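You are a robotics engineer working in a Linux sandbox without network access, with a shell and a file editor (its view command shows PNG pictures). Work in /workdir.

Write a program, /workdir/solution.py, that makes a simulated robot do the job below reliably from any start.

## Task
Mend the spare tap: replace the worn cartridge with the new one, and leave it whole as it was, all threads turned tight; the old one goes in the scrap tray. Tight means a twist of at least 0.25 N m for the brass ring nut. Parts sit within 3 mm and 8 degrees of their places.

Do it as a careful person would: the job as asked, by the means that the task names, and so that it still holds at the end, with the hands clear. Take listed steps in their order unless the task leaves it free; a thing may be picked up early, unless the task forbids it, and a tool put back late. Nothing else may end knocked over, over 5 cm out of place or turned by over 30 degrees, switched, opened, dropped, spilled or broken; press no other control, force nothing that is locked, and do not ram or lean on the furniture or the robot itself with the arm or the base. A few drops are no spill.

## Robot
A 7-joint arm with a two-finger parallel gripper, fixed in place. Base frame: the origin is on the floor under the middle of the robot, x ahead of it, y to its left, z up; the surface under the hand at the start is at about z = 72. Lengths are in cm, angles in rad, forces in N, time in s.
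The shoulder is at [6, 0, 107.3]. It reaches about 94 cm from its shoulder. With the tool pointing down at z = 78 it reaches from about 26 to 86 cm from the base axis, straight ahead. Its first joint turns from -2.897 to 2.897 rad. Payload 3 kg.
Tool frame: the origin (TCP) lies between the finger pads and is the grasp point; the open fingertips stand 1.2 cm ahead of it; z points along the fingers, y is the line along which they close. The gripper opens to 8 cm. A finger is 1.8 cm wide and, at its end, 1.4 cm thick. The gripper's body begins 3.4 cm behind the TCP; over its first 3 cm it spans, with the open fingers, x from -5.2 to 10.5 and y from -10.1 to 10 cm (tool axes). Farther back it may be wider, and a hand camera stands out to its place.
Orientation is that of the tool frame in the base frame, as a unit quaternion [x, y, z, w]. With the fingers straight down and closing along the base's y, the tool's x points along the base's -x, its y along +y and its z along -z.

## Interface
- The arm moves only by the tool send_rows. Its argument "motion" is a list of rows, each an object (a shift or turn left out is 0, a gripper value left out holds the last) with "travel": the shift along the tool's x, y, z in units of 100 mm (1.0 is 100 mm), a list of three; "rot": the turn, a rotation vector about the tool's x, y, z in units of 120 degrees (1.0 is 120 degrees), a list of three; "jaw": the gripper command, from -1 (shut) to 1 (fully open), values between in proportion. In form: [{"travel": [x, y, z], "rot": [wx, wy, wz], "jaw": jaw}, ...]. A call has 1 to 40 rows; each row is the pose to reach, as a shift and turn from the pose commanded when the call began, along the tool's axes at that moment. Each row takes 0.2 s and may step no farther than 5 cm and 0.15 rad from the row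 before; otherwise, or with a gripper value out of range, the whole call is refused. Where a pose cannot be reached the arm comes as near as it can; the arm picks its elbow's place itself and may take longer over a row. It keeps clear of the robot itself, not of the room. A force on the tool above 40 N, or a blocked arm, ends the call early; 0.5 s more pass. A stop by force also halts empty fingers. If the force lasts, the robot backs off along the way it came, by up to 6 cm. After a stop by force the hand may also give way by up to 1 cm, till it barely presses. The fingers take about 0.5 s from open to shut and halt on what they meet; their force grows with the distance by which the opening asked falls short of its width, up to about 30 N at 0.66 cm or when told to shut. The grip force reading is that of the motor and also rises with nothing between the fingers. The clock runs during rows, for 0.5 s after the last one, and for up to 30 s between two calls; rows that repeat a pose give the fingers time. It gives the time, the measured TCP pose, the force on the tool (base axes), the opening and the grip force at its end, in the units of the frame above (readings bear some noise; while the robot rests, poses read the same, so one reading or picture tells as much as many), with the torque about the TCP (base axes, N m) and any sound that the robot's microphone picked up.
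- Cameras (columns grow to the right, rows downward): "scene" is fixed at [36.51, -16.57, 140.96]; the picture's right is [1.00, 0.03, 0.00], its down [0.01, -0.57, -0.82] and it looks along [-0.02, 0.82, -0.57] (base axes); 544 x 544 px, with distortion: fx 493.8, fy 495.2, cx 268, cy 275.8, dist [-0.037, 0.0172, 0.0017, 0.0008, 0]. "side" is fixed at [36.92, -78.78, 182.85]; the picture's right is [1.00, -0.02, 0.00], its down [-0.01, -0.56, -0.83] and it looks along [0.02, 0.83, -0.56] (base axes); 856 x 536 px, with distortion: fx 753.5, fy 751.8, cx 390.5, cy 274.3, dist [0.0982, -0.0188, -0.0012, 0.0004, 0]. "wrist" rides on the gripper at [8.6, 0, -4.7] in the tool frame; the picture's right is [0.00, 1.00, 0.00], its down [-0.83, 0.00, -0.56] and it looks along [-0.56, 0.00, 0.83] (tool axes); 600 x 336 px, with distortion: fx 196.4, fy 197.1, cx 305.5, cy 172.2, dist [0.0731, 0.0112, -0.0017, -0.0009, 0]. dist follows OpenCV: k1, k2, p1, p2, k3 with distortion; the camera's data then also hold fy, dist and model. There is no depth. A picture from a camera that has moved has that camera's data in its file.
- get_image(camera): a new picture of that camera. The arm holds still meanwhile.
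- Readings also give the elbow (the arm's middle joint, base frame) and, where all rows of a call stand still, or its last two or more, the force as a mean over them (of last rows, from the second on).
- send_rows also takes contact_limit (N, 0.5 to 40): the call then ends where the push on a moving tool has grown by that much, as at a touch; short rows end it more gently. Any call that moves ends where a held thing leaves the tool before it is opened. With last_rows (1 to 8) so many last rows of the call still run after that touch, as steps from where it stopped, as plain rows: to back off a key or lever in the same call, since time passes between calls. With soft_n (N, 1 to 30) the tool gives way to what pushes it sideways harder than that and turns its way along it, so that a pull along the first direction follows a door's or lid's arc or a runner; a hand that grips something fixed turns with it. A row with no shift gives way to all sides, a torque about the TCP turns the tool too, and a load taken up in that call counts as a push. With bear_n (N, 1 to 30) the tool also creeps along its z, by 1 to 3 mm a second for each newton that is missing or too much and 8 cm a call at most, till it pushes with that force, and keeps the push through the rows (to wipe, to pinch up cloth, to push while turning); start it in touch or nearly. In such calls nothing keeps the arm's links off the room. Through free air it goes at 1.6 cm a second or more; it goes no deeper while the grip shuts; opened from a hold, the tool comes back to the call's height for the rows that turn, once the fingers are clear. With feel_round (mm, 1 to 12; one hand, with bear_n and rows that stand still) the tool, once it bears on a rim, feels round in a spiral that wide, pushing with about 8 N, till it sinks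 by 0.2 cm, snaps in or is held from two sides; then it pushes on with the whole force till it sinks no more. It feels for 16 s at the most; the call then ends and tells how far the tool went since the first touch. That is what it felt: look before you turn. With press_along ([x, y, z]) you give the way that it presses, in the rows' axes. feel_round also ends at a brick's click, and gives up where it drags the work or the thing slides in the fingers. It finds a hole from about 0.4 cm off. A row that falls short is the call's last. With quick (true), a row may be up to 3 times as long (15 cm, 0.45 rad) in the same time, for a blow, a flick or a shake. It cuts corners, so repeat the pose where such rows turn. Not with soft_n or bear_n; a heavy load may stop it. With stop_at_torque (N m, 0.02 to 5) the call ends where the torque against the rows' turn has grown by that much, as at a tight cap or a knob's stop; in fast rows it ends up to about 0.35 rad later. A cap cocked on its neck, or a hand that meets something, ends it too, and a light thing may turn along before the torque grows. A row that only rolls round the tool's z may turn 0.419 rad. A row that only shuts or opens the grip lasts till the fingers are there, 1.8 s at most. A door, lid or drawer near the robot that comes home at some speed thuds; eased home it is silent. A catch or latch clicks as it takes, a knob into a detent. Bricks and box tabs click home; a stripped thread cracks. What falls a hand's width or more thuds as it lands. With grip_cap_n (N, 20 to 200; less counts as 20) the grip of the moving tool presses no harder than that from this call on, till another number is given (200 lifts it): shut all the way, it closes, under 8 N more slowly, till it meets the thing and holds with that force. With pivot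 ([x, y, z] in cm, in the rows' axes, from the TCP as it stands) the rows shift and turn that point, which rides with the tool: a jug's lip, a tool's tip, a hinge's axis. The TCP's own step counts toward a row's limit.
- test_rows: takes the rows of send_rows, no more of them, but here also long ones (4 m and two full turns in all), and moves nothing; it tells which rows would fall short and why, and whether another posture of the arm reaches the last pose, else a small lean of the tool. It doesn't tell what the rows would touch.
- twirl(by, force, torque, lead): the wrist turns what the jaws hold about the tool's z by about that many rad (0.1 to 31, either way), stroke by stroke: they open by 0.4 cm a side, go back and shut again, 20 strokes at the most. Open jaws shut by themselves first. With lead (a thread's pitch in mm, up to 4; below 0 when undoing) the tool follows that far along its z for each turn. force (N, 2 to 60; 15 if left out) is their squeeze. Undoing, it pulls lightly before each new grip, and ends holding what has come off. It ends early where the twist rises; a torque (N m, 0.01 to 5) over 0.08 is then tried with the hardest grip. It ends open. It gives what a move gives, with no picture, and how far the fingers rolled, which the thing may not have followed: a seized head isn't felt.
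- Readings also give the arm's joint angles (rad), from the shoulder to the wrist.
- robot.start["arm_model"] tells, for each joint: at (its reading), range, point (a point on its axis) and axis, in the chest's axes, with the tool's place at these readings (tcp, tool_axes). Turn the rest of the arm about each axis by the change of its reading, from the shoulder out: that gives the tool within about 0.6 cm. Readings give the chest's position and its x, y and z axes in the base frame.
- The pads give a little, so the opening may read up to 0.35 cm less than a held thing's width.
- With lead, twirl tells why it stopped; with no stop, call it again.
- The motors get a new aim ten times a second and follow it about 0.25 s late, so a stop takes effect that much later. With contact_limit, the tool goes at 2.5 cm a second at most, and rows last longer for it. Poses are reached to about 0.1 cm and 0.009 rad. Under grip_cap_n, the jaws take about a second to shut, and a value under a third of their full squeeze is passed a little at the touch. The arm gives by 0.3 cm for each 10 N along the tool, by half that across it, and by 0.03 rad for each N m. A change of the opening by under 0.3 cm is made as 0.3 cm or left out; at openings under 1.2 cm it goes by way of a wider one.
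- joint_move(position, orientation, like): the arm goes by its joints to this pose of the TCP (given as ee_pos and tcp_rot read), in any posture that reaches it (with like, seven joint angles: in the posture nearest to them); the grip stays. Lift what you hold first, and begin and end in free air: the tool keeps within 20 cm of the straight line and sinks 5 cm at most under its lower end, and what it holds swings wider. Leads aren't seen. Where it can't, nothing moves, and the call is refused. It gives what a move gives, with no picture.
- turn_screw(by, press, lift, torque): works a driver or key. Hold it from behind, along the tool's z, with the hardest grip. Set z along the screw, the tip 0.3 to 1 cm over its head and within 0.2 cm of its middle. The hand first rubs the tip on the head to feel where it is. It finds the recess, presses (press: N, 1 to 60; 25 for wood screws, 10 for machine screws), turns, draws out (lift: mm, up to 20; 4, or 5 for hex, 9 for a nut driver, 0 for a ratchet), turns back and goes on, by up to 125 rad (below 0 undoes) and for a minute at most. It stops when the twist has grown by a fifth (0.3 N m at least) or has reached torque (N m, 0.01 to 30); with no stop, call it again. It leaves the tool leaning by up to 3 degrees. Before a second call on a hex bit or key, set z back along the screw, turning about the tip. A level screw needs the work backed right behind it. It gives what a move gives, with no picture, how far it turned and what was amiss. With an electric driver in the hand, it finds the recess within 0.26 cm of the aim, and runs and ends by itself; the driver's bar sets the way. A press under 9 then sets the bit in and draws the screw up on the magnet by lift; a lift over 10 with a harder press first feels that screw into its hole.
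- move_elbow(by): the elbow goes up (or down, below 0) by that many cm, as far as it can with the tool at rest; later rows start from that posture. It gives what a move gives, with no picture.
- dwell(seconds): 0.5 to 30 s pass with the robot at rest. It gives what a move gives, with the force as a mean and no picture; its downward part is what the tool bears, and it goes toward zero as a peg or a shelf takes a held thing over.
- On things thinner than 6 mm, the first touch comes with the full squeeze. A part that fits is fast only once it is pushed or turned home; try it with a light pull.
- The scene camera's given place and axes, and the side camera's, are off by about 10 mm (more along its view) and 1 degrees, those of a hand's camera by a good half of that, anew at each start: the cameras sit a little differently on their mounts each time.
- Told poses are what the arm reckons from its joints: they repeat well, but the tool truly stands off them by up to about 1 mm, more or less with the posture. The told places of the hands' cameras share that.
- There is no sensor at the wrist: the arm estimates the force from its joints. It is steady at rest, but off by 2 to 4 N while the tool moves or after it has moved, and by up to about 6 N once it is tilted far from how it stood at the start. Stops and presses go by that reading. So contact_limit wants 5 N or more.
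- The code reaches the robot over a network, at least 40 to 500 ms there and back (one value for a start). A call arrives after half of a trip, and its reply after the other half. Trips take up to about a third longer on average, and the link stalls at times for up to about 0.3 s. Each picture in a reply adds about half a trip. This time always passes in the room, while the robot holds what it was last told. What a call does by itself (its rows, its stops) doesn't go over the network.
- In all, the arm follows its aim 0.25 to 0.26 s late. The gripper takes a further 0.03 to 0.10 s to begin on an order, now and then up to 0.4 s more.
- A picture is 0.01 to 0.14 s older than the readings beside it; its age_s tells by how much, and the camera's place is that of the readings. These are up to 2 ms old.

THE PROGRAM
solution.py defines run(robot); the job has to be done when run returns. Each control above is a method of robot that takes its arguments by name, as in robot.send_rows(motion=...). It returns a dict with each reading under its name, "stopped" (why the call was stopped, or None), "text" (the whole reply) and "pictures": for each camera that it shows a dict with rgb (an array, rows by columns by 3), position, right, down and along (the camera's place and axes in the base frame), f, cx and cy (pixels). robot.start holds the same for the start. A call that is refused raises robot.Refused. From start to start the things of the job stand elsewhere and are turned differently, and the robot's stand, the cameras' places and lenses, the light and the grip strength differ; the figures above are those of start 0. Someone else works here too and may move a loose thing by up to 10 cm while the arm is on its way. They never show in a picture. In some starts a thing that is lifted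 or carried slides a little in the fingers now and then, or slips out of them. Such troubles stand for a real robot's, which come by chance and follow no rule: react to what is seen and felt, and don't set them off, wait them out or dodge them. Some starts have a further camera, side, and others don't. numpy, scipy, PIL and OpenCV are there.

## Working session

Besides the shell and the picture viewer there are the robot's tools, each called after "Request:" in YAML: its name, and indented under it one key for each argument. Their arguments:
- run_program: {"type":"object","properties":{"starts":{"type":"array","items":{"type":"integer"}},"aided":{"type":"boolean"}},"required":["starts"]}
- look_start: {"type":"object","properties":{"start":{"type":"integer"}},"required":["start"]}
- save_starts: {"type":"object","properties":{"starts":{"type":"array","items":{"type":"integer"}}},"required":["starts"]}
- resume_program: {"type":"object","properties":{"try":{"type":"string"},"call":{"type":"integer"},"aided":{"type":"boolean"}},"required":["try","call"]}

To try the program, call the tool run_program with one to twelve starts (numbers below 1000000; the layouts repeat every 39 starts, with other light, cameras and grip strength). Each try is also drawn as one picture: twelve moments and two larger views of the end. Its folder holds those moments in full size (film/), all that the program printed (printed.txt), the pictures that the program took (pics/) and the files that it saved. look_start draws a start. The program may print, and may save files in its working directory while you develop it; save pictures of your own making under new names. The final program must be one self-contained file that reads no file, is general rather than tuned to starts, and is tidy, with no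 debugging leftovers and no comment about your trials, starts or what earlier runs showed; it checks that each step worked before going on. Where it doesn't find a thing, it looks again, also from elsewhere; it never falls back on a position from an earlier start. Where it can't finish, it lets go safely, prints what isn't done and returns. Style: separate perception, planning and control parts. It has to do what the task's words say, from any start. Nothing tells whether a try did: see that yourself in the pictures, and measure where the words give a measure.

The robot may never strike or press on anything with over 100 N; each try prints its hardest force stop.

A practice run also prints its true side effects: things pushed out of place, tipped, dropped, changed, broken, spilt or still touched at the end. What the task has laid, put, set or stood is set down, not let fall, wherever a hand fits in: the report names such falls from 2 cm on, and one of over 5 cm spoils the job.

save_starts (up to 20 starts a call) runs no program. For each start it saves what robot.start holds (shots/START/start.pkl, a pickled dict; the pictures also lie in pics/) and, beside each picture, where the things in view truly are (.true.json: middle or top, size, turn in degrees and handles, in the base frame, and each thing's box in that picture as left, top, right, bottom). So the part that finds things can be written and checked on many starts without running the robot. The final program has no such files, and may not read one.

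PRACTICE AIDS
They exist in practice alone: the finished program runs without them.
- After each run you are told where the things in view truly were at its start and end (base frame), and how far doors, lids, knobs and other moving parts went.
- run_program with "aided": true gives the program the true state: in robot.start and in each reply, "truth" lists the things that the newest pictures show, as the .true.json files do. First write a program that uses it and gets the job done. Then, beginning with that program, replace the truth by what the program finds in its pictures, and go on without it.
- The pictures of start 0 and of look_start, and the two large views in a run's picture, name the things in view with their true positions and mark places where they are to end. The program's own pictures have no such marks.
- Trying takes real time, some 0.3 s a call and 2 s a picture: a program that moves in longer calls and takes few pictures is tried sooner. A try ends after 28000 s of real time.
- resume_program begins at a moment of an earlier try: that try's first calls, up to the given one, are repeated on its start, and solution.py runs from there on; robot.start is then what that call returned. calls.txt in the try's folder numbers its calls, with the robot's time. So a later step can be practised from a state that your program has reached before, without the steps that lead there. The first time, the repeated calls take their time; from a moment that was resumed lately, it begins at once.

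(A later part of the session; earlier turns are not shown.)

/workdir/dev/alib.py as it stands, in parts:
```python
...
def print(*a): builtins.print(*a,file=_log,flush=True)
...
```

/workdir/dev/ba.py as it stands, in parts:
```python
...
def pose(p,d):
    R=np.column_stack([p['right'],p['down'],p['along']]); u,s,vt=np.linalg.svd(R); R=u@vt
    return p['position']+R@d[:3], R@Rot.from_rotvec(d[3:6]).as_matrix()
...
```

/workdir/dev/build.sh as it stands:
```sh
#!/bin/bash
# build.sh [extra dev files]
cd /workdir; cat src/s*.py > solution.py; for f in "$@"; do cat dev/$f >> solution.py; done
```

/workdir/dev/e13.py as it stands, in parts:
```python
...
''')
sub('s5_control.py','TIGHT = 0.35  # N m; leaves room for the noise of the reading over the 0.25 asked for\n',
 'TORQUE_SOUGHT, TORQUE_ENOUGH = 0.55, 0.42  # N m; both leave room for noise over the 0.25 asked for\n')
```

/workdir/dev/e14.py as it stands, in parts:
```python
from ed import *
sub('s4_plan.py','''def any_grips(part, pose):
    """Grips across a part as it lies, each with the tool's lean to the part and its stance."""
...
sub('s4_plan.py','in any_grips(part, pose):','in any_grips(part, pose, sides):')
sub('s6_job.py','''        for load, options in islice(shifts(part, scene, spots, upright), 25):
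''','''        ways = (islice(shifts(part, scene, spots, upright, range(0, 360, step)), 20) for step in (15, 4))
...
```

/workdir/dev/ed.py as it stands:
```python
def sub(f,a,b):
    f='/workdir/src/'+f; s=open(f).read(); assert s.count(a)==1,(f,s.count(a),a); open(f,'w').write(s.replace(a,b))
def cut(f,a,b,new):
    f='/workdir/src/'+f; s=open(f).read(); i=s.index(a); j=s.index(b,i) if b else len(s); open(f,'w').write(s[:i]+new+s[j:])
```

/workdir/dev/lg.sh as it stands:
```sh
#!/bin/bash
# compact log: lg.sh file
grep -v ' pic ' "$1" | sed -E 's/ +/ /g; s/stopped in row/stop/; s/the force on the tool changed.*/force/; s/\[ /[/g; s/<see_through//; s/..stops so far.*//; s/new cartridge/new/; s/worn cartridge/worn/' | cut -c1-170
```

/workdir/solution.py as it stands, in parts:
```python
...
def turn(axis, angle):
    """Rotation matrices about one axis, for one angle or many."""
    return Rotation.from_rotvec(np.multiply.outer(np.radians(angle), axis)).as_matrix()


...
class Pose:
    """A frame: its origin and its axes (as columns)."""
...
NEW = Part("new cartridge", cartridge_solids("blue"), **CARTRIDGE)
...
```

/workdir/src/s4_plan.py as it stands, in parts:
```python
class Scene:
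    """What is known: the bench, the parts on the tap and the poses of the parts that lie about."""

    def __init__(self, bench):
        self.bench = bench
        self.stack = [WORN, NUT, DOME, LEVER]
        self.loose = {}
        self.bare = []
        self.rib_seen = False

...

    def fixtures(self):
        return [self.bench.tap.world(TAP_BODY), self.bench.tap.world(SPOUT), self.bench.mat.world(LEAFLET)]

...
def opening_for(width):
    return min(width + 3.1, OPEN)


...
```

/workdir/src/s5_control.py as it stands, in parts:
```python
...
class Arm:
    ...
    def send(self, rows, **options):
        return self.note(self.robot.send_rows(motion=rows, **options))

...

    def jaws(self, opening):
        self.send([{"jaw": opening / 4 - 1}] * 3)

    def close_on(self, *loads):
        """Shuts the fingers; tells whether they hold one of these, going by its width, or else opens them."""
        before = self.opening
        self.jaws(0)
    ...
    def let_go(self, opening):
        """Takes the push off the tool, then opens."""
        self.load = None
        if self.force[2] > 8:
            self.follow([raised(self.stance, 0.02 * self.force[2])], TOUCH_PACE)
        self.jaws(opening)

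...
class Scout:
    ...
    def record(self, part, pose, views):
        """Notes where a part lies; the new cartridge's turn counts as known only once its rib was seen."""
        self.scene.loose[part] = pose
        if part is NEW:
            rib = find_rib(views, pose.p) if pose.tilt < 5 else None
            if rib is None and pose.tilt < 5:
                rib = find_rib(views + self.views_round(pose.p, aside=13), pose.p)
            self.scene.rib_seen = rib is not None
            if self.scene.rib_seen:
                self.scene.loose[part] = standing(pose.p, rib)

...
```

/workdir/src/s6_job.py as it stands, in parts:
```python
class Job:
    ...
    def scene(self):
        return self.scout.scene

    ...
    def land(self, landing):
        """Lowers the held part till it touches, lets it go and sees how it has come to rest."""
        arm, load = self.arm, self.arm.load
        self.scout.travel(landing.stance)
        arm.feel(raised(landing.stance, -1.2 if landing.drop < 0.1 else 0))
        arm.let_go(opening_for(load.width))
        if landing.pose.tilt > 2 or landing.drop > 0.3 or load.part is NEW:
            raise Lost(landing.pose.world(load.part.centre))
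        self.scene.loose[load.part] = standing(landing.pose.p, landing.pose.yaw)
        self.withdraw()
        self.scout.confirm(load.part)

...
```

```bash
cd /workdir/dev && grep -ln "def record" ../src/*.py; grep -ln "def land(" ../src/*.py; python - <<'E'
from ed import *
sub('s4_plan.py', '''    """What is known: the bench, the parts on the tap and the poses of the parts that lie about."""''',
'''    """What is known: the bench, the parts on the tap, the poses of those that lie about and how they were laid."""''')
sub('s4_plan.py', '''        self.loose = {}
        self.bare = []
''', '''        self.loose, self.laid = {}, {}
        self.bare = []
''')
sub('s4_plan.py', '''    def fixtures(self):
''', '''    def as_laid(self, part, pose):
        """On its rim a ring looks alike from both ends, so it is taken to point the way that it was laid."""
        on_rim = not part.keyed and abs(pose.tilt - 90) < 30
        if on_rim and self.laid.get(part, pose).R[:, 2] @ pose.R[:, 2] < -0.7:
            return pose @ Pose(2 * part.centre, turn([1, 0, 0], 180))
        return pose

    def fixtures(self):
''')
sub('s5_control.py', '''        self.scene.loose[part] = pose
        if part is NEW:''', '''        self.scene.loose[part] = self.scene.as_laid(part, pose)
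        if part is NEW:''')
sub('s6_job.py', '''        arm.let_go(opening_for(load.width))
        if landing.pose.tilt > 2''', '''        arm.let_go(opening_for(load.width))
        self.scene.laid[load.part] = landing.pose
        if landing.pose.tilt > 2''')
E
cd /workdir; dev/build.sh proxy.py drop.py; python -c "
import ast;ast.parse(open('solution.py').read())"; grep -n "## \(locate\|look_round\)\|DROP" runs/065_start1012/log.txt | head -40; cat dev/sm.sh
```

```text
../src/s5_control.py
../src/s6_job.py
37:      !!!! DROP dome at [-2.09 -3.68 20.47]
49:      ## look_round support -0.9 tilt 74 4.2s
50:      ## locate dome not loose rib True 4.2s
75:      ## look_round support -1.1 tilt 69 4.4s
76:      ## locate dome not loose rib True 4.4s
83:      ## look_round support -0.8 tilt 90 4.4s
90:      ## look_round support -0.7 tilt 90 4.4s
97:      ## look_round support -2.1 tilt 66 4.6s
104:      ## look_round support 12.2 tilt 0 4.6s
111:      ## look_round support 12.5 tilt 0 4.4s
112:      ## locate dome at [-11.6  -18.04  -0.99] yaw 0 tilt 0 | err [ 0.03 -0.02  0.01] yaw 0 tilt 0 rib True 22.4s
135:      !!!! DROP ring nut at [-4.17 -3.6  19.86]
147:      ## look_round support -1.2 tilt 48 3.3s
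148:      ## locate ring nut not loose rib True 3.3s
173:      ## look_round support -1.2 tilt 58 3.0s
174:      ## locate ring nut not loose rib True 3.0s
181:      ## look_round support -1.1 tilt 49 3.1s
188:      ## look_round support -1.2 tilt 53 3.2s
195:      ## look_round support -1.9 tilt 0 3.0s
202:      ## look_round support 4.8 tilt 0 3.1s
209:      ## look_round support 11.9 tilt 178 3.0s
210:      ## locate ring nut at [-25.36 -21.54   0.98] yaw 180 tilt 178 | err [0.06 0.1  0.03] yaw 0 tilt 180 rib True 15.4s
235:      ## look_round support 11.8 tilt 90 2.8s
236:      ## locate ring nut at [-20.99 -19.07   1.43] yaw 62 tilt 90 | err [0.04 0.13 0.02] yaw 0 tilt 90 rib True 2.8s
256:      ## look_round support 12.0 tilt 90 2.9s
257:      ## locate ring nut at [-20.98 -19.1    1.42] yaw 59 tilt 90 | err [0.03 0.12 0.02] yaw -0 tilt 90 rib True 2.9s
287:      ## look_round support 12.1 tilt 180 2.8s
288:      ## locate ring nut at [-20.23 -20.24   0.91] yaw -158 tilt 180 | err [ 0.    0.11 -0.04] yaw 0 tilt 180 rib True 2.8s
313:      ## look_round support 11.9 tilt 90 2.9s
314:      ## locate ring nut at [-21.41 -18.05   1.43] yaw 58 tilt 90 | err [-0.02  0.07  0.03] yaw 0 tilt 90 rib True 2.9s
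340:      ## look_round support 12.0 tilt 177 3.0s
341:      ## locate ring nut at [-22.03 -19.43   1.01] yaw 174 tilt 177 | err [0.03 0.05 0.06] yaw -0 tilt 180 rib True 3.1s
361:      ## look_round support 11.9 tilt 179 2.7s
368:      ## look_round support 12.1 tilt 178 2.8s
369:      ## locate ring nut at [-18.17 -26.73   0.98] yaw -3 tilt 178 | err [0.12 0.06 0.03] yaw 0 tilt 180 rib True 5.5s
398:      ## look_round support 11.9 tilt 90 2.9s
399:      ## locate ring nut at [-21.07 -19.34   1.43] yaw 60 tilt 90 | err [-0.    0.    0.02] yaw 0 tilt 90 rib True 2.9s
427:      ## look_round support 12.1 tilt 178 2.9s
428:      ## locate ring nut at [-21.89 -19.38   1.  ] yaw -6 tilt 178 | err [0.06 0.09 0.05] yaw -0 tilt 180 rib True 2.9s
453:      ## look_round support 11.9 tilt 90 2.6s
#!/bin/bash
# summary of unusual events in runs
for r in "$@"; do echo "=== $r  $(grep -c Done $r/printed.txt) done; $(grep -v Done $r/printed.txt | head -3 | cut -c1-150)"; /workdir/dev/lg.sh $r/log.txt | grep -E 'LOST|DROP|## locate|left the tool|False [0-9]|Traceback|Error|out of reach|passed its limit|^ [0-9]+ t[0-9]+ insert<' | grep -v 'install LOST\|set_aside LOST\|scrap LOST' | cut -c1-150; done
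```

```bash
cd /workdir; dev/build.sh proxy.py drop2.py
```

```text
(no output)
```

Request:
run_program:
  starts: [1012,1024,1025,1026,1027,1028]
  aided: true

```text
start 1012: the program ran to its end; ended at 745 s after 322 calls; force stops 0; side effects: tap nut on the floor; picture: runs/066_start1012/film.png
truly, at the start (base frame, cm): new cartridge middle [35.7, 62.2, 76.5], turned -20.0 degrees; chrome dome middle [47.7, 53.4, 85.5], turned -45.0 degrees; chrome lever middle [50.6, 50.5, 89.0], turned -45.0 degrees; scrap tray top [58.7, 33.9, 73.4], turned -45.0 degrees
truly, at the end (base frame, cm): new cartridge middle [35.7, 62.2, 76.5], turned -20.0 degrees; chrome dome middle [25.4, 47.9, 73.3], turned 129.0 degrees; chrome lever middle [36.8, 36.7, 74.2], turned -46.0 degrees; worn cartridge middle [47.6, 53.5, 85.7], turned -41.0 degrees; scrap tray top [58.7, 33.9, 73.4], turned -45.0 degrees; spare tap middle [51.4, 49.8, 79.3], turned -45.0 degrees; green work board middle [49.2, 52.0, 72.5], turned -45.0 degrees; scrap tray middle [58.7, 33.9, 74.1], turned -45.0 degrees
Done: take off the lever
Done: take off the dome
Stopped: the ring nut could not be found. Not done: take off the ring nut; put the worn cartridge in the scrap tray; fit the new cartridge; fit the ring nut; fit the dome; fit the lever

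start 1024: the program ran to its end; ended at 1026 s after 444 calls; force stops 1, the hardest at 40 N; side effects: none; picture: runs/066_start1024/film.png
truly, at the start (base frame, cm): new cartridge middle [44.9, 64.6, 76.5], turned -5.0 degrees; chrome dome middle [58.3, 56.9, 85.5], turned -45.0 degrees; chrome lever middle [61.2, 54.0, 89.0], turned -45.0 degrees; scrap tray top [69.3, 37.5, 73.4], turned -45.0 degrees
truly, at the end (base frame, cm): new cartridge middle [58.1, 57.0, 85.7], turned -46.0 degrees; chrome dome middle [58.2, 57.0, 85.5], turned -45.0 degrees; chrome lever middle [61.1, 54.1, 89.0], turned -46.0 degrees; worn cartridge middle [69.3, 36.9, 76.9], turned -1.0 degrees; scrap tray top [69.3, 37.5, 73.4], turned -45.0 degrees; spare tap middle [61.9, 53.3, 79.3], turned -46.0 degrees; green work board middle [59.7, 55.5, 72.5], turned -45.0 degrees; scrap tray middle [69.3, 37.5, 74.1], turned -45.0 degrees
Done: take off the lever
Done: take off the dome
Done: take off the ring nut
Done: put the worn cartridge in the scrap tray
Done: fit the new cartridge
Done: fit the ring nut
Done: fit the dome
Done: fit the lever

start 1025: the program ran to its end; ended at 614 s after 261 calls; force stops 0; side effects: none; picture: runs/066_start1025/film.png
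truly, at the start (base frame, cm): new cartridge middle [32.5, 72.8, 76.5], turned 130.0 degrees; chrome dome middle [44.2, 64.0, 85.5], turned -45.0 degrees; chrome lever middle [47.1, 61.1, 89.0], turned -45.0 degrees; scrap tray top [55.2, 44.5, 73.4], turned -45.0 degrees; scrap tray middle [55.2, 44.5, 74.1], turned -45.0 degrees
truly, at the end (base frame, cm): new cartridge middle [44.1, 63.9, 85.7], turned -45.0 degrees; chrome dome middle [44.1, 64.0, 85.5], turned -46.0 degrees; chrome lever middle [47.0, 61.1, 89.0], turned -45.0 degrees; worn cartridge middle [53.6, 43.2, 75.1], turned -136.0 degrees; scrap tray top [55.2, 44.6, 73.4], turned -45.0 degrees; spare tap middle [47.8, 60.3, 79.3], turned -45.0 degrees; green work board middle [45.6, 62.6, 72.5], turned -45.0 degrees; scrap tray middle [55.2, 44.6, 74.1], turned -45.0 degrees
Done: take off the lever
Done: take off the dome
Done: take off the ring nut
Done: put the worn cartridge in the scrap tray
Done: fit the new cartridge
Done: fit the ring nut
Done: fit the dome
Done: fit the lever

start 1026: the program ran to its end; ended at 710 s after 316 calls; force stops 0; side effects: none; picture: runs/066_start1026/film.png
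truly, at the start (base frame, cm): new cartridge middle [26.0, 72.7, 76.5], turned -3.0 degrees; chrome dome middle [40.7, 60.5, 85.5], turned -45.0 degrees; chrome lever middle [43.5, 57.6, 89.0], turned -45.0 degrees; scrap tray top [51.6, 41.0, 73.4], turned -45.0 degrees; spare tap middle [44.4, 56.7, 79.3], turned -45.0 degrees; green work board middle [42.1, 59.0, 72.5], turned -45.0 degrees; scrap tray middle [51.6, 41.0, 74.1], turned -45.0 degrees
truly, at the end (base frame, cm): new cartridge middle [40.5, 60.4, 85.7], turned -45.0 degrees; chrome dome middle [40.6, 60.5, 85.5], turned -37.0 degrees; chrome lever middle [43.4, 57.6, 89.0], turned -46.0 degrees; worn cartridge middle [52.6, 40.5, 75.1], turned -135.0 degrees; scrap tray top [51.6, 41.0, 73.4], turned -45.0 degrees; spare tap middle [44.3, 56.8, 79.3], turned -45.0 degrees; green work board middle [42.1, 59.1, 72.5], turned -45.0 degrees; scrap tray middle [51.6, 41.0, 74.1], turned -45.0 degrees
Done: take off the lever
Done: take off the dome
Done: take off the ring nut
Done: put the worn cartridge in the scrap tray
Done: fit the new cartridge
Done: fit the ring nut
Done: fit the dome
Done: fit the lever

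start 1027: the program ran to its end; ended at 1223 s after 473 calls; force stops 1, the hardest at 40 N; side effects: none; picture: runs/066_start1027/film.png
truly, at the start (base frame, cm): new cartridge middle [38.1, 67.2, 76.5], turned 118.0 degrees; chrome dome middle [51.3, 56.9, 85.5], turned -45.0 degrees; chrome lever middle [54.1, 54.0, 89.0], turned -45.0 degrees; scrap tray top [62.2, 37.5, 73.4], turned -45.0 degrees
truly, at the end (base frame, cm): new cartridge middle [51.0, 57.0, 85.7], turned -43.0 degrees; chrome dome middle [51.1, 57.1, 85.5], turned -164.0 degrees; chrome lever middle [54.1, 54.3, 89.0], turned -42.0 degrees; worn cartridge middle [62.5, 37.5, 76.9], turned 0.0 degrees; scrap tray top [62.2, 37.5, 73.4], turned -45.0 degrees; spare tap middle [54.8, 53.3, 79.3], turned -45.0 degrees; green work board middle [52.7, 55.5, 72.5], turned -45.0 degrees; scrap tray middle [62.2, 37.5, 74.1], turned -45.0 degrees
Done: take off the lever
Done: take off the dome
Done: take off the ring nut
Done: put the worn cartridge in the scrap tray
Done: fit the new cartridge
Done: fit the ring nut
Done: fit the dome
Done: fit the lever

start 1028: the program ran to its end; ended at 1039 s after 463 calls; force stops 0; side effects: none; picture: runs/066_start1028/film.png
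truly, at the start (base frame, cm): new cartridge middle [25.8, 78.6, 76.5], turned -149.0 degrees; chrome dome middle [40.7, 67.5, 85.5], turned -45.0 degrees; chrome lever middle [43.5, 64.7, 89.0], turned -45.0 degrees; scrap tray top [51.6, 48.1, 73.4], turned -45.0 degrees
truly, at the end (base frame, cm): new cartridge middle [40.5, 67.5, 85.7], turned -46.0 degrees; chrome dome middle [40.6, 67.6, 85.5], turned -45.0 degrees; chrome lever middle [43.5, 64.8, 89.0], turned -45.0 degrees; worn cartridge middle [51.7, 48.2, 76.9], turned 1.0 degrees; scrap tray top [51.6, 48.1, 73.4], turned -45.0 degrees; spare tap middle [44.3, 63.9, 79.3], turned -45.0 degrees; green work board middle [42.1, 66.1, 72.5], turned -45.0 degrees; scrap tray middle [51.6, 48.1, 74.1], turned -45.0 degrees
Done: take off the lever
Done: take off the dome
Done: take off the ring nut
Done: put the worn cartridge in the scrap tray
Done: fit the new cartridge
Done: fit the ring nut
Done: fit the dome
Done: fit the lever
```

```bash
cd /workdir; dev/sm.sh runs/066_start* | cut -c1-170
```

```text
=== runs/066_start1012  2 done; Stopped: the ring nut could not be found. Not done: take off the ring nut; put the worn cartridge in the scrap tray; fit the new cartridge
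 !!!! DROP dome at [-2.07 -3.72 20.46]
 ## locate dome at [-4.81 -9.58 2.63] yaw -154 tilt 178 | err [0.05 0.05 0.03] yaw -0 tilt 180 rib True 4.4s
 ## confirm LOST [37.55 50.05 74.33]
 ## locate dome at [-4.78 -9.61 2.64] yaw -173 tilt 177 | err [0.07 0.04 0.04] yaw -0 tilt 180 rib True 4.1s
 ## locate dome at [-11. -19.68 1.59] yaw -74 tilt 179 | err [-0.03 0.04 -0.01] yaw 0 tilt 180 rib True 4.2s
 ## confirm LOST [26.07 47.24 73.29]
 ## locate dome at [-15.68 -22.16 1.66] yaw 29 tilt 177 | err [0.04 0.04 0.06] yaw 0 tilt 180 rib True 8.0s
 ## confirm LOST [21.04 48.74 73.36]
 ## locate dome at [-15.67 -22.16 1.63] yaw -86 tilt 178 | err [-0.01 0.07 0.03] yaw 0 tilt 180 rib True 3.9s
 ## locate dome at [-12.43 -19.8 1.88] yaw 136 tilt 94 | err [-0.06 0.02 -0.01] yaw 0 tilt 90 rib True 3.8s
 ## locate dome at [-11.9 -19.69 -0.99] yaw 0 tilt 0 | err [0.04 -0.02 0.01] yaw -0 tilt 0 rib True 3.7s
 !!!! DROP ring nut at [-4.04 -3.55 20.11]
181 t399 travel<land<put_down n10 [-2.23 -2.07 93.23] [399 0 0] q3 3 q7 -164 F[2 1 -1] w 0.00 off[2.11 1.6 6.09] tilt 18 stop 5: the held thing left t
 ## locate ring nut not loose rib True 2.7s
 !!!! DROP ring nut at [-2.42 -2.17 20.3 ]
 ## locate ring nut not loose rib True 2.8s
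 ## locate ring nut not loose rib True 2.7s
 ## locate ring nut not loose rib True 40.5s
=== runs/066_start1024  8 done; 
 !!!! DROP lever at [0. -2.91 20.36]
 ## locate lever not loose rib True 7.1s
 ## locate lever not loose rib True 7.9s
 ## locate lever at [10.39 -26.37 -0.15] yaw -24 tilt 23 | err [0.14 -0.16 0.04] yaw -1 tilt 23 rib True 50.7s
 ## confirm LOST [52.31 35.25 74. ]
 ## locate lever at [12.84 -18.88 -0.99] yaw 1 tilt 0 | err [0.09 -0.08 -0.04] yaw 1 tilt 0 rib True 6.9s
 !!!! DROP ring nut at [-0.81 -1.51 20.3 ]
 ## locate ring nut not loose rib True 2.3s
188 t462 travel<scrap n17 [0.35 -1.03 94.42] [225 0 0] q3 -24 q7 -6 F[1 0 -1] w 0.00 off[-0.98 0.34 5.82] tilt 0 stop 4: the held thing left the tool;
 ## locate worn not loose rib True 3.8s
 !!!! DROP worn at [0.46 -1.66 21.46]
 ## locate worn not loose rib True 3.9s
 ## locate worn at [21.91 -6.38 0.41] yaw -94 tilt 0 | err [0.03 -0.06 -0.04] yaw -3 tilt 0 rib True 3.6s
 ## confirm LOST [44.87 64.68 75.21]
 ## locate new at [-12.49 4.5 0.01] yaw -98 tilt 0 | err [-0.02 -0.11 -0.04] yaw -0 tilt 0 rib True 7.4s
 ## locate new at [-21.96 -19.44 -0.99] yaw -120 tilt 0 | err [-0.05 0.01 -0.04] yaw -1 tilt 0 rib True 4.1s
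403 t930 jaws<close_on<pick n3 [13.13 -18.74 73.84] [181 0 0] q3 1 q7 35 F[1 2 1] w 4.38 stop 1: the force on the tool passed its limit at 
 ## install ======== lever False 1.4s
 ## install ======== lever False 1.1s
=== runs/066_start1025  8 done; 
 ## locate new at [-14.55 -2.12 0.01] yaw 40 tilt 0 | err [-0. 0.05 -0.04] yaw 0 tilt 0 rib True 3.8s
 !!!! DROP worn at [1.87 -6.62 17.72]
 ## locate worn at [1.73 -12.63 1.75] yaw 114 tilt 108 | err [-0. -0.16 -0.12] yaw -125 tilt 108 rib True 7.5s
 ## locate worn at [24.8 -8.55 2.4 ] yaw -133 tilt 94 | err [-0.25 -0.1 -0.01] yaw 93 tilt 90 rib True 3.8s
 ## confirm LOST [30.42 50.2 74. ]
 ## locate lever at [0.28 -19.89 -0.99] yaw -49 tilt 0 | err [0.08 -0.16 -0.04] yaw -0 tilt 0 rib True 6.8s
=== runs/066_start1026  8 done; 
 !!!! DROP ring nut at [-4.05 -3.54 20.21]
 ## locate ring nut at [-5.06 -4.19 6.64] yaw 105 tilt 172 | err [0.14 -0.06 0.19] yaw -0 tilt 180 rib True 2.6s
 ## locate ring nut at [-22.62 -27.42 1.43] yaw -126 tilt 90 | err [0.03 -0.02 0.03] yaw -0 tilt 90 rib True 2.6s
 ## locate ring nut at [-22.05 -19.46 -0.99] yaw 0 tilt 0 | err [-0.01 -0.03 -0.04] yaw 0 tilt 0 rib True 2.7s
 !!!! DROP worn at [1.84 -6.47 19.39]
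 ## locate worn at [1.84 -11.88 1.92] yaw 24 tilt 111 | err [-0.09 -0.16 -0.12] yaw 159 tilt 115 rib True 7.8s
 ## locate worn at [26.04 -5.46 2.17] yaw -135 tilt 90 | err [-0.06 -0.1 -0.02] yaw 90 tilt 90 rib True 3.6s
 ## confirm LOST [25.95 72.87 75.21]
 ## locate new at [-11.62 -6.9 0.01] yaw -90 tilt 0 | err [-0.01 -0.05 -0.04] yaw 0 tilt 0 rib True 7.1s
 !!!! DROP new at [-4.61 -2.73 21.45]
 ## locate new at [-6.13 -3.51 4.51] yaw -116 tilt 0 | err [-0.07 0. -0.04] yaw -4 tilt 0 rib True 4.0s
=== runs/066_start1027  8 done; 
 ## locate new at [-16.61 -2.11 0.01] yaw 30 tilt 0 | err [0.09 0.01 -0.04] yaw 2 tilt 0 rib True 3.8s
 !!!! DROP dome at [-1.07 -1.95 20.45]
 ## locate dome not loose rib True 4.4s
 ## confirm LOST [29.81 50.87 73.3 ]
 ## locate dome at [-11.28 -20.77 -0.99] yaw 0 tilt 0 | err [0.06 -0.04 0.01] yaw 0 tilt 0 rib True 4.1s
 ## scrap ======== worn False 1.4s
 ## confirm LOST [38.1 67.16 75.21]
 ## locate new at [-11.27 -8.05 0.01] yaw 22 tilt 0 | err [0.04 -0.03 -0.04] yaw -1 tilt 0 rib True 7.1s
 !!!! DROP new at [-3.41 -2.45 21.45]
 ## locate new at [-10.02 0.24 1.83] yaw -78 tilt 91 | err [0.01 -0.24 -0.13] yaw -89 tilt 90 rib False 7.8s
 ## locate new at [22.21 -19.44 -0.99] yaw -118 tilt 0 | err [0.09 0.04 -0.04] yaw 2 tilt 0 rib True 3.6s
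 !!!! DROP ring nut at [-1.33 -1.19 20.3 ]
 ## locate ring nut not loose rib True 2.9s
 ## locate ring nut not loose rib True 2.7s
 ## locate ring nut at [-10.74 -18.17 0.93] yaw -110 tilt 179 | err [-0.02 -0.02 -0.02] yaw 0 tilt 180 rib True 13.3s
 ## confirm LOST [28.66 50.16 73.31]
 ## locate dome at [-11.74 -23.42 -0.99] yaw 0 tilt 0 | err [0.05 -0.03 0.01] yaw 0 tilt 0 rib True 3.8s
 ## clear_away ['dome'] True LOST? 5.1s
 ## locate ring nut at [-10.66 -18.13 0.9 ] yaw 70 tilt 180 | err [0.05 -0.04 -0.05] yaw -0 tilt 180 rib True 2.7s
 ## locate ring nut at [-23.11 -26.09 1.42] yaw 60 tilt 90 | err [0.04 0.02 0.02] yaw 0 tilt 90 rib True 2.9s
 ## locate ring nut at [-22.18 -19.37 -0.99] yaw 0 tilt 0 | err [0.12 0.01 -0.04] yaw 0 tilt 0 rib True 3.0s
 ## confirm LOST [21.92 58.91 72.96]
 ## locate ring nut at [-22.1 -19.32 -0.99] yaw 0 tilt 0 | err [0.11 0.02 -0.04] yaw 0 tilt 0 rib True 2.9s
431 t1103 jaws<close_on<pick n3 [0.41 -19.49 73.84] [315 0 0] q3 5 q7 -75 F[-2 1 3] w 4.39 stop 1: the force on the tool passed its limit at 
 ## install ======== lever False 1.5s
 ## install ======== lever False 1.2s
=== runs/066_start1028  8 done; 
 ## locate new at [-18.19 -2.71 0.01] yaw 122 tilt 0 | err [-0.1 0.01 -0.04] yaw 1 tilt 0 rib True 4.3s
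 !!!! DROP lever at [0. -6.26 19.15]
 ## locate lever at [1.58 -6.88 2.58] yaw -47 tilt 101 | err [-0.02 0.16 0.16] yaw -0 tilt 90 rib True 8.3s
 ## clear_away [] False LOST? 0.0s
 ## locate lever at [0.79 -17.03 1.12] yaw -45 tilt 75 | err [0.16 0.41 0.13] yaw 1 tilt 90 rib True 13.6s
 ## locate lever at [-1.61 -21.16 1.28] yaw -89 tilt 92 | err [-0.09 0.07 0.06] yaw 0 tilt 90 rib True 7.7s
 ## locate lever at [-1.65 -21.35 -0.99] yaw -118 tilt 0 | err [-0.09 -0.02 -0.04] yaw -0 tilt 0 rib True 7.3s
137 t341 travel<land<put_down n25 [0.29 -0.43 93.32] [417 0 0] q3 0 q7 -175 F[1 1 -1] w 0.00 off[0.46 -0.35 6.17] tilt 17 stop 4: the held thing left 
 ## locate ring nut not loose rib True 2.6s
 ## scrap ======== worn False 1.4s
 ## locate new at [-22.09 -19.42 -0.99] yaw 103 tilt 0 | err [-0.14 0.05 -0.04] yaw 14 tilt 0 rib False 4.4s
 ## locate new at [-22.11 -19.45 -0.99] yaw 46 tilt 0 | err [-0.08 0.02 -0.04] yaw -1 tilt 0 rib True 3.9s
 !!!! DROP lever at [-0.12 -1.75 20.35]
 ## locate lever not loose rib True 6.3s
 ## locate lever not loose rib True 7.1s
 ## locate lever at [10.32 -24.55 -0.19] yaw 17 tilt 22 | err [0.13 0.14 0.11] yaw 0 tilt 23 rib True 51.9s
 ## install ======== lever False 3.8s
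```

```bash
cd /workdir; dev/lg.sh runs/066_start1024/log.txt | tail -62 | cut -c1-230
```

```text
398 t923 pick<install n2 [13.16 -18.78 80.76] [181 0 0] q3 1 q7 35 F[1 0 -2] w 7.50 
 ## find_again support 17.2 moved [0.04 0.05 0. ]
 ## confirm lever at [13.12 -18.77 -0.99] yaw 1 tilt 0 | err [0.09 -0.08 -0.04] yaw 1 tilt 0 0.3s
400 t925 pick<install n3 [13.06 -18.76 78.06] [181 0 0] q3 1 q7 35 F[0 0 -1] w 7.50 
 ## find_again support 14.5 moved [-0.05 0.03 0. ]
 ## confirm lever at [13.12 -18.77 -0.99] yaw 1 tilt 0 | err [0.09 -0.08 -0.04] yaw 1 tilt 0 0.4s
402 t928 feel<pick<install n9 [13.14 -18.76 73.8 ] [181 0 0] q3 0 q7 35 F[0 -1 0] w 7.50 
403 t930 jaws<close_on<pick n3 [13.13 -18.74 73.84] [181 0 0] q3 1 q7 35 F[1 2 1] w 4.38 stop 1: the force on the tool passed its limit at 
404 t935 travel<insert<install n22 [-0.1 -0. 93.31] [134 0 0] q3 -6 q7 91 F[2 0 -3] w 4.40 off[0.01 -0.07 0.11] tilt 0 
405 t938 feel<insert<install n15 [0.03 0.05 88.7 ] [134 0 0] q3 -6 q7 91 F[1 1 -3] w 4.40 off[0.08 -0.05 0. ] tilt 0 stop 14: force
406 t941 press_home<install n10 [0.05 0.1 87.91] [135 0 0] q3 -6 q7 90 F[0 -3 14] w 4.40 off[0.02 -0.1 -0.8 ] tilt 0 
407 t944 press_home<install n10 [0.05 0.1 87.9 ] [135 0 0] q3 -6 q7 90 F[0 -1 28] w 4.40 off[0.03 -0.1 -0.82] tilt 0 
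408 t945 let_go<press_home<install n3 [0.05 0.1 87.91] [135 0 0] q3 -6 q7 90 F[3 2 20] w 4.40 
409 t947 jaws<let_go<press_home n3 [0.03 0.09 87.86] [135 0 0] q3 -6 q7 90 F[0 0 -2] w 7.50 
410 t949 withdraw<install n5 [0.09 -0.24 93.18] [135 0 1] q3 -6 q7 90 F[0 0 -2] w 7.50 
411 t950 jaws<withdraw<install n3 [0.08 -0.23 93.17] [135 0 1] q3 -6 q7 90 F[0 0 -2] w 8.00 
 ## install ======== lever False 1.4s
412 t954 travel<measure_tap<take_off n15 [0.04 0.01 96.02] [225 0 0] q3 8 q7 6 F[0 -1 -2] w 8.00 
 ## measure_tap tap [58.19 56.96 73. ] yaw -45.5 | err [-0.06 -0.12] 0.5 0.2s
414 t958 travel<take_off<set_aside n15 [0.03 0.02 93.09] [315 0 0] q3 22 q7 -80 F[0 0 -1] w 8.00 
415 t961 feel<take_off<set_aside n7 [0.01 0.02 88.54] [315 0 0] q3 21 q7 -79 F[-1 0 1] w 8.00 
416 t963 jaws<close_on<take_off n3 [0.01 0.03 88.55] [315 0 0] q3 21 q7 -79 F[-1 0 0] w 4.38 
417 t964 pull_free<take_off<set_aside n5 [0.01 0.04 89.38] [315 0 0] q3 21 q7 -79 F[-1 0 -3] w 4.38 off[0.01 -0.02 -0.23] tilt 0 
418 t970 travel<land<put_down n21 [0.26 -19.57 76.32] [315 0 0] q3 19 q7 -69 F[0 0 -2] w 4.38 off[-0. -0.01 -0.15] tilt 0 
419 t972 feel<land<put_down n11 [0.34 -19.55 73.57] [315 0 0] q3 17 q7 -68 F[0 -1 -1] w 4.38 off[-0.02 0.06 -0.23] tilt 0 stop 9: force
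420 t974 jaws<let_go<land n3 [0.34 -19.55 73.57] [315 0 0] q3 17 q7 -68 F[0 -1 -2] w 7.48 
421 t976 withdraw<land<put_down n5 [0.35 -19.53 80.55] [315 0 0] q3 22 q7 -71 F[0 -1 -1] w 7.48 
422 t977 jaws<withdraw<land n3 [0.34 -19.52 80.55] [315 0 0] q3 22 q7 -71 F[0 -1 -2] w 7.98 
 ## find_again support 17.6 moved [0.11 -0.3 0.01]
 ## confirm lever at [0.34 -19.51 -1. ] yaw -45 tilt 0 | err [-0. 0.07 -0.05] yaw -0 tilt 0 0.4s
 ## set_aside ======== lever True 1.1s
 ## install ======== lever False 1.1s
424 t983 travel<measure_tap<install n19 [0.08 -0.04 96.01] [225 0 0] q3 12 q7 7 F[0 -2 -1] w 7.98 
 ## measure_tap tap [58.21 56.99 73. ] yaw -45.4 | err [-0.04 -0.09] 0.6 0.2s
426 t988 travel<pick<install n19 [0.33 -19.49 80.66] [315 0 0] q3 23 q7 -71 F[2 -1 -1] w 7.98 
427 t990 jaws<pick<install n3 [0.35 -19.49 80.67] [315 0 0] q3 23 q7 -71 F[1 -1 -1] w 7.48 
428 t991 pick<install n2 [0.34 -19.49 80.8 ] [315 0 0] q3 23 q7 -71 F[2 -1 -1] w 7.48 
 ## find_again support 17.8 moved [0.02 -0.2 0.01]
 ## confirm lever at [0.33 -19.54 -1. ] yaw -45 tilt 0 | err [-0. 0.07 -0.05] yaw -0 tilt 0 0.3s
430 t993 pick<install n3 [0.38 -19.54 78.07] [315 0 0] q3 22 q7 -70 F[0 0 -1] w 7.48 
 ## find_again support 16.4 moved [0.31 -0.52 0.01]
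 ## confirm lever at [0.33 -19.54 -1. ] yaw -45 tilt 0 | err [-0. 0.07 -0.05] yaw -0 tilt 0 0.3s
432 t996 feel<pick<install n9 [0.33 -19.53 73.76] [315 0 0] q3 18 q7 -67 F[0 0 -1] w 7.48 
433 t998 jaws<close_on<pick n3 [0.33 -19.52 73.76] [315 0 0] q3 18 q7 -67 F[0 -1 -1] w 4.38 
434 t1003 travel<insert<install n21 [0.01 0.08 93.25] [315 0 0] q3 24 q7 -79 F[0 0 -4] w 4.38 off[-0.05 -0.01 0.06] tilt 0 
435 t1006 feel<insert<install n15 [0.01 0.03 88.7 ] [315 0 0] q3 23 q7 -78 F[0 -1 -1] w 4.38 off[0.02 0.01 0.02] tilt 0 stop 15: force
436 t1009 press_home<install n10 [0.03 0.08 88.66] [315 0 0] q3 23 q7 -78 F[-1 -2 14] w 4.38 off[0.01 0.05 -0.03] tilt 0 
437 t1012 press_home<install n10 [0.01 0.01 88.55] [315 0 0] q3 23 q7 -78 F[-1 -4 28] w 4.38 off[0.02 -0.02 -0.04] tilt 0 ['heard: snap']
438 t1013 let_go<press_home<install n3 [0.01 0.01 88.55] [315 0 0] q3 23 q7 -78 F[1 -1 20] w 4.38 
439 t1016 jaws<let_go<press_home n3 [0.01 0.01 88.58] [315 0 0] q3 23 q7 -78 F[0 -1 -1] w 7.48 
440 t1018 withdraw<install n5 [0.02 -0.25 94.02] [315 0 0] q3 24 q7 -79 F[0 0 -1] w 7.48 
441 t1019 jaws<withdraw<install n3 [0.03 -0.24 94.02] [315 0 -1] q3 24 q7 -79 F[0 0 -1] w 7.98 
 ## install ======== lever True 1.3s
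442 t1020 jaws<let_go<stand_clear n3 [0.03 -0.24 94.02] [315 0 -1] q3 24 q7 -79 F[0 0 -1] w 7.98 
443 t1022 withdraw<stand_clear<run n5 [-0.03 -0.17 101.05] [315 0 0] q3 24 q7 -80 F[1 -1 -2] w 7.98 
444 t1026 travel<stand_clear<run n16 [0.08 -13.99 104.99] [225 0 0] q3 16 q7 7 F[1 -1 -2] w 7.98 
{'name': 'chrome lever', 'centre': [61.1, 54.1, 89.0], 'size': [12.5, 4.4, 4.3], 'yaw': -46.0, 'tilt': 0, 'foot_top_z': [86.8, 91.2]}
{'name': 'chrome dome', 'centre': [58.2, 57.0, 85.5], 'size': [5.5, 5.5, 2.6], 'yaw': -45.0, 'tilt': 0, 'foot_top_z': [84.2, 86.8]}
{'name': 'brass ring nut', 'centre': [58.2, 57.0, 85.2], 'size': [4.9, 4.9, 1.9], 'yaw': 64.0, 'tilt': 0, 'foot_top_z': [84.3, 86.2]}
{'name': 'worn', 'centre': [69.3, 36.9, 76.9], 'size': [3.5, 3.7, 6.9], 'yaw': -1.0, 'tilt': 0, 'foot_top_z': [73.4, 80.3]}
{'name': 'new', 'centre': [58.1, 57.0, 85.7], 'size': [3.5, 3.7, 6.9], 'yaw': -46.0, 'tilt': 0, 'foot_top_z': [82.2, 89.1]}
{'name': 'spare tap', 'centre': [61.9, 53.3, 79.3], 'size': [23.5, 12.0, 12.6], 'yaw': -46.0, 'tilt': 0, 'foot_top_z': [73.0, 85.6]}
```

```bash
cd /workdir; dev/lg.sh runs/066_start1027/log.txt | tail -62 | cut -c1-230
```

```text
 ## find_again support 18.8 moved [0.25 -0.06 0.01]
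 ## confirm lever at [0.37 -19.47 -1. ] yaw -45 tilt 0 | err [-0.04 -0.06 -0.05] yaw 0 tilt 0 0.4s
428 t1098 pick<install n3 [0.34 -19.43 78.08] [315 0 0] q3 6 q7 -76 F[-2 1 1] w 7.50 
 ## find_again support 17.5 moved [0.15 -0.12 0.01]
 ## confirm lever at [0.37 -19.47 -1. ] yaw -45 tilt 0 | err [-0.04 -0.06 -0.05] yaw 0 tilt 0 0.5s
430 t1102 feel<pick<install n9 [0.41 -19.5 73.8 ] [315 0 0] q3 5 q7 -75 F[-1 1 0] w 7.50 
431 t1103 jaws<close_on<pick n3 [0.41 -19.49 73.84] [315 0 0] q3 5 q7 -75 F[-2 1 3] w 4.39 stop 1: the force on the tool passed its limit at 
432 t1108 travel<insert<install n20 [0.02 -0.05 93.34] [315 0 0] q3 9 q7 -80 F[-2 0 0] w 4.39 off[-0.05 -0.05 0.14] tilt 0 
433 t1112 feel<insert<install n15 [-0.03 0. 88.55] [315 0 0] q3 7 q7 -80 F[-1 0 -1] w 4.39 off[0. -0. -0.35] tilt 0 stop 15: force
434 t1115 press_home<install n10 [-0.03 0.02 87.92] [315 0 0] q3 7 q7 -80 F[-4 -2 16] w 4.39 off[-0.07 -0.05 -0.77] tilt 0 
435 t1118 press_home<install n10 [-0.03 0.02 87.9 ] [315 0 0] q3 7 q7 -80 F[-2 0 28] w 4.39 off[-0.07 -0.06 -0.79] tilt 0 
436 t1119 let_go<press_home<install n3 [-0.03 0.02 87.91] [315 0 0] q3 7 q7 -80 F[0 3 20] w 4.39 
437 t1122 jaws<let_go<press_home n3 [-0.04 -0.01 87.99] [315 0 0] q3 8 q7 -80 F[-1 1 1] w 7.50 
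438 t1124 withdraw<install n5 [-0.05 -0.25 93.59] [315 0 0] q3 8 q7 -80 F[0 0 0] w 7.50 
439 t1125 jaws<withdraw<install n3 [-0.05 -0.25 93.6 ] [315 0 0] q3 8 q7 -80 F[0 0 0] w 8.00 
 ## install ======== lever False 1.5s
440 t1130 travel<measure_tap<take_off n15 [0.01 0.06 96.01] [225 0 0] q3 -5 q7 5 F[-2 1 1] w 8.00 
 ## measure_tap tap [51.16 57.05 73. ] yaw -45.3 | err [0.07 0.04] -0.3 0.2s
442 t1134 travel<take_off<set_aside n15 [0.05 -0.04 93.2 ] [315 0 0] q3 10 q7 -79 F[-1 1 2] w 8.00 
443 t1137 feel<take_off<set_aside n7 [-0.1 -0.02 88.54] [315 0 0] q3 8 q7 -80 F[-1 1 1] w 8.00 
444 t1139 jaws<close_on<take_off n3 [-0.08 -0.02 88.55] [315 0 0] q3 8 q7 -80 F[-1 1 1] w 4.37 
445 t1141 pull_free<take_off<set_aside n5 [-0.07 -0.03 89.39] [315 0 0] q3 8 q7 -80 F[0 1 -1] w 4.37 off[0.04 -0.04 -0.13] tilt 0 
446 t1146 travel<land<put_down n21 [0.44 -19.37 76.22] [315 0 0] q3 6 q7 -74 F[-1 1 -1] w 4.37 off[0.06 -0.13 -0.17] tilt 0 
447 t1149 feel<land<put_down n11 [0.38 -19.38 73.62] [315 0 0] q3 5 q7 -73 F[-3 1 3] w 4.37 off[0.06 -0.06 -0.15] tilt 1 stop 9: force
448 t1150 jaws<let_go<land n3 [0.39 -19.39 73.62] [315 0 0] q3 5 q7 -73 F[-2 2 2] w 7.47 
449 t1152 withdraw<land<put_down n5 [0.41 -19.43 80.58] [315 0 0] q3 9 q7 -75 F[-1 2 1] w 7.47 
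450 t1154 jaws<withdraw<land n3 [0.42 -19.42 80.58] [315 0 0] q3 9 q7 -75 F[-1 2 1] w 7.98 
 ## find_again support 18.7 moved [0.36 -0.24 0.01]
 ## confirm lever at [0.37 -19.46 -1. ] yaw -45 tilt 0 | err [-0.14 -0.06 -0.05] yaw -1 tilt 0 0.4s
 ## set_aside ======== lever True 1.2s
 ## install ======== lever False 1.2s
452 t1160 travel<measure_tap<install n19 [0.04 -0. 96.01] [225 0 0] q3 -1 q7 7 F[-2 2 2] w 7.98 
 ## measure_tap tap [51.16 57.08 73. ] yaw -45.3 | err [0.07 0.06] -0.3 0.2s
454 t1165 travel<pick<install n19 [0.35 -19.5 80.73] [315 0 0] q3 9 q7 -75 F[-1 1 1] w 7.98 
455 t1167 jaws<pick<install n3 [0.37 -19.5 80.74] [315 0 0] q3 9 q7 -75 F[-2 1 1] w 7.47 
456 t1168 pick<install n2 [0.37 -19.5 80.74] [315 0 0] q3 9 q7 -75 F[-2 2 1] w 7.47 
 ## find_again support 19.2 moved [0.27 -0.2 0.01]
 ## confirm lever at [0.4 -19.47 -1. ] yaw -45 tilt 0 | err [-0.14 -0.06 -0.05] yaw -1 tilt 0 0.3s
458 t1171 pick<install n3 [0.38 -19.43 78.12] [315 0 0] q3 8 q7 -74 F[-1 1 0] w 7.47 
 ## find_again support 17.3 moved [0.33 -0.23 0.01]
 ## confirm lever at [0.4 -19.47 -1. ] yaw -45 tilt 0 | err [-0.14 -0.06 -0.05] yaw -1 tilt 0 0.5s
460 t1174 feel<pick<install n9 [0.46 -19.52 73.82] [315 0 0] q3 6 q7 -72 F[0 2 1] w 7.47 
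461 t1176 jaws<close_on<pick n3 [0.46 -19.52 73.83] [315 0 0] q3 6 q7 -72 F[0 2 1] w 4.37 
462 t1181 travel<insert<install n20 [0.18 0.06 93.24] [314 0 0] q3 10 q7 -79 F[-1 1 0] w 4.37 off[0.09 -0.09 0.12] tilt 1 
463 t1184 feel<insert<install n15 [-0.06 0.03 89.91] [314 0 0] q3 10 q7 -79 F[-1 0 0] w 4.37 off[0.05 -0.12 0.09] tilt 1 stop 11: force
464 t1203 insert<install n3 [-0.14 -0.05 88.76] [316 0 0] q3 11 q7 -80 F[2 3 6] w 4.37 off[0.07 -0.15 0.05] tilt 0 ['the tool went since the first touch: [-0.1, 0.01, -0.
465 t1206 press_home<install n10 [-0.15 -0.03 88.74] [316 0 0] q3 11 q7 -80 F[0 -1 16] w 4.37 off[0.08 -0.12 0.03] tilt 0 
466 t1208 press_home<install n10 [-0.09 -0.03 88.49] [316 0 0] q3 12 q7 -80 F[-2 -2 28] w 4.37 off[0.09 -0.06 -0.13] tilt 0 ['heard: snap']
467 t1210 let_go<press_home<install n3 [-0.09 -0.03 88.49] [316 0 0] q3 12 q7 -80 F[1 1 19] w 4.37 
468 t1212 jaws<let_go<press_home n3 [-0.09 -0.03 88.49] [316 0 0] q3 12 q7 -80 F[-1 1 1] w 7.47 
469 t1214 withdraw<install n5 [-0.23 -0.39 94.14] [316 0 0] q3 12 q7 -80 F[-1 1 1] w 7.47 
470 t1216 jaws<withdraw<install n3 [-0.24 -0.38 94.14] [316 0 0] q3 12 q7 -80 F[-1 1 1] w 7.98 
 ## install ======== lever True 1.5s
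471 t1217 jaws<let_go<stand_clear n3 [-0.24 -0.38 94.14] [316 0 0] q3 12 q7 -80 F[-1 1 1] w 7.98 
472 t1219 withdraw<stand_clear<run n5 [-0.23 -0.35 101.22] [316 0 -1] q3 14 q7 -80 F[-2 1 0] w 7.98 
473 t1223 travel<stand_clear<run n16 [-0.02 -13.96 105. ] [225 0 0] q3 6 q7 9 F[-1 2 -1] w 7.98 
{'name': 'chrome lever', 'centre': [54.1, 54.3, 89.0], 'size': [12.5, 4.4, 4.3], 'yaw': -42.0, 'tilt': 0, 'foot_top_z': [86.8, 91.2]}
{'name': 'chrome dome', 'centre': [51.1, 57.1, 85.5], 'size': [5.5, 5.5, 2.6], 'yaw': -164.0, 'tilt': 0, 'foot_top_z': [84.2, 86.8]}
{'name': 'brass ring nut', 'centre': [51.1, 57.1, 85.2], 'size': [4.9, 4.9, 1.9], 'yaw': 112.0, 'tilt': 0, 'foot_top_z': [84.3, 86.2]}
{'name': 'worn', 'centre': [62.5, 37.5, 76.9], 'size': [3.5, 3.7, 6.9], 'yaw': 0.0, 'tilt': 0, 'foot_top_z': [73.4, 80.3]}
{'name': 'new', 'centre': [51.0, 57.0, 85.7], 'size': [3.5, 3.7, 6.9], 'yaw': -43.0, 'tilt': 0, 'foot_top_z': [82.2, 89.1]}
{'name': 'spare tap', 'centre': [54.8, 53.3, 79.3], 'size': [23.5, 12.0, 12.6], 'yaw': -45.0, 'tilt': 0, 'foot_top_z': [73.0, 85.6]}
```

```bash
cd /workdir; grep -H "passed its limit" runs/0[56]*/log.txt | sed 's/runs\///; s/\/log.txt//' | awk '{print $1,$3,$4,$5,$6,$7,$8,$9}' | cut -c1-110 | tail -70
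```

```text
055_start148:169 travel<land<put_down n26 [-8.25 -6.89 87.12] [224 -2
055_start148:171 travel<land<put_down n18 [-8.96 -6.69 86.99] [224 -5
055_start148:173 travel<land<put_down n16 [-9.05 -6.68 86.91] [223 -7
055_start148:175 travel<land<put_down n17 [-9.4 -6.62 86.77] [223 -8
055_start148:177 travel<land<put_down n17 [-9.55 -6.69 86.7 ] [222
055_start148:179 travel<land<put_down n16 [-9.71 -6.69 86.5 ] [222
060_start1008:286 jaws<let_go<land n3 [ 10.51 -19.47 73.53] [301
065_start1014:385 press_home<install<see_through n10 [ 0.02 0.2 85.81] [225
066_start1024:403 jaws<close_on<pick n3 [ 13.13 -18.74 73.84] [181
066_start1027:431 jaws<close_on<pick n3 [ 0.41 -19.49 73.84] [315
```

```bash
cd /workdir; grep -H "passed its limit" runs/0*/log.txt | sed 's/runs\///; s/\/log.txt//' | awk '{print $3}' | sort | uniq -c | sort -rn | head -20; grep -n "passed its limit" runs/066_start1024/*.txt | cut -c1-400; dev/lg.sh runs/066_start1024/log.txt | grep -B8 -A2 "^403" | head -3; grep -h "jaws<close_on" runs/06*/log.txt | grep "w 4.[34]" | awk '{print $3,$7,$8}' | sort | uniq -c | sort -rn | head
```

```text
      6 travel<land<put_down
      4 press_home<install<see_through
      3 jaws<close_on<pick
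      1 travel<land<shift
      1 t189
      1 jaws<let_go<land
      1 feel<land<put_down
runs/066_start1024/log.txt:499:403 t930 jaws<close_on<pick           n3 [ 13.13 -18.74  73.84] [181   0   0] q3 1 q7 35 F[1 2 1] w 4.38   stopped in row 1: the force on the tool passed its limit at  
397 t922 jaws<pick<install n3 [13.21 -18.65 80.76] [181 0 0] q3 1 q7 35 F[0 0 -2] w 7.50 
398 t923 pick<install n2 [13.16 -18.78 80.76] [181 0 0] q3 1 q7 35 F[1 0 -2] w 7.50 
 ## find_again support 17.2 moved [0.04 0.05 0. ]
      6 jaws<close_on<take_off 88.58] [315
      2 jaws<close_on<take_off 88.65] [315
      2 jaws<close_on<take_off 88.59] [315
      2 jaws<close_on<pick -19.62 73.7
      1 jaws<close_on<take_off 88.69] [315
      1 jaws<close_on<take_off 88.68] [316
      1 jaws<close_on<take_off 88.66] [316
      1 jaws<close_on<take_off 88.66] [315
      1 jaws<close_on<take_off 88.62] [315
      1 jaws<close_on<take_off 88.6 ]
```

```bash
cd /workdir/dev && python - <<'E'
from ed import *
sub('s5_control.py', '''    def jaws(self, opening):
        self.send([{"jaw": opening / 4 - 1}] * 3)
''', '''    def jaws(self, opening):
        """Sets the fingers; a stop by force may halt them, so then they are told again."""
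        rows = [{"jaw": opening / 4 - 1}] * 3
        if self.send(rows)["stopped"]:
            self.send(rows)
''')
E
cd /workdir; cat > solution.py <<'E'
def run(robot):
    for i in range(2):
        r = robot.send_rows(motion=[{"jaw": -1}] * 3)
        print(r["stopped"], r["gripper_width"], r["grasp_force"], r["ft_force"], r["ee_pos"])
E
sed -n 425,434p runs/066_start1027/calls.txt | cut -c1-140
```

```text
425 1093.9 s send_rows
426 1095.2 s send_rows
427 1095.6 s get_image
428 1097.8 s send_rows
429 1098.1 s get_image
430 1101.7 s send_rows
431 1103.0 s send_rows
432 1108.0 s send_rows
433 1112.0 s send_rows
434 1114.8 s send_rows
```

Request:
resume_program:
  try: "066_start1027"
  call: 430
  aided: true

```text
start 1027: the program ran to its end; ended at 1105 s after 2 calls; force stops 1, the hardest at 40 N; side effects: tap handle is still touched; picture: runs/067_start1027/film.png
truly, at the start (base frame, cm): new cartridge middle [38.1, 67.2, 76.5], turned 118.0 degrees; chrome dome middle [51.3, 56.9, 85.5], turned -45.0 degrees; chrome lever middle [54.1, 54.0, 89.0], turned -45.0 degrees; scrap tray top [62.2, 37.5, 73.4], turned -45.0 degrees
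truly, at the end (base frame, cm): new cartridge middle [51.0, 57.0, 85.7], turned -43.0 degrees; chrome dome middle [51.1, 57.1, 85.5], turned -164.0 degrees; chrome lever middle [40.5, 40.3, 74.2], turned -44.0 degrees; worn cartridge middle [62.5, 37.5, 76.9], turned 0.0 degrees; scrap tray top [62.2, 37.5, 73.4], turned -45.0 degrees; green work board middle [52.7, 55.5, 72.5], turned -45.0 degrees; spare tap middle [54.8, 53.3, 79.3], turned -45.0 degrees; scrap tray middle [62.2, 37.5, 74.1], turned -45.0 degrees
stopped in row 1: the force on the tool passed its limit at 40 N (the readings are from after the stop); the commanded pose is now the measured one 4.37 30.0 [-4.4, -2.3, 9.0] [37.64, 43.08, 73.84]
None 4.37 29.8 [-1.3, 0.9, 0.9] [37.65, 43.08, 73.84]
```

```bash
cd /workdir; dev/build.sh; python dev/unused.py; awk 'length>120{print FILENAME": "FNR": "length}' solution.py; wc -l solution.py; python -m pyflakes solution.py 2>&1 | head; grep -n -i "start[0-9]\|trial\|debug\|open(\|truth" solution.py | head
```

```text
def run
1707 lines
1706 solution.py
python3.13: No module named pyflakes
```

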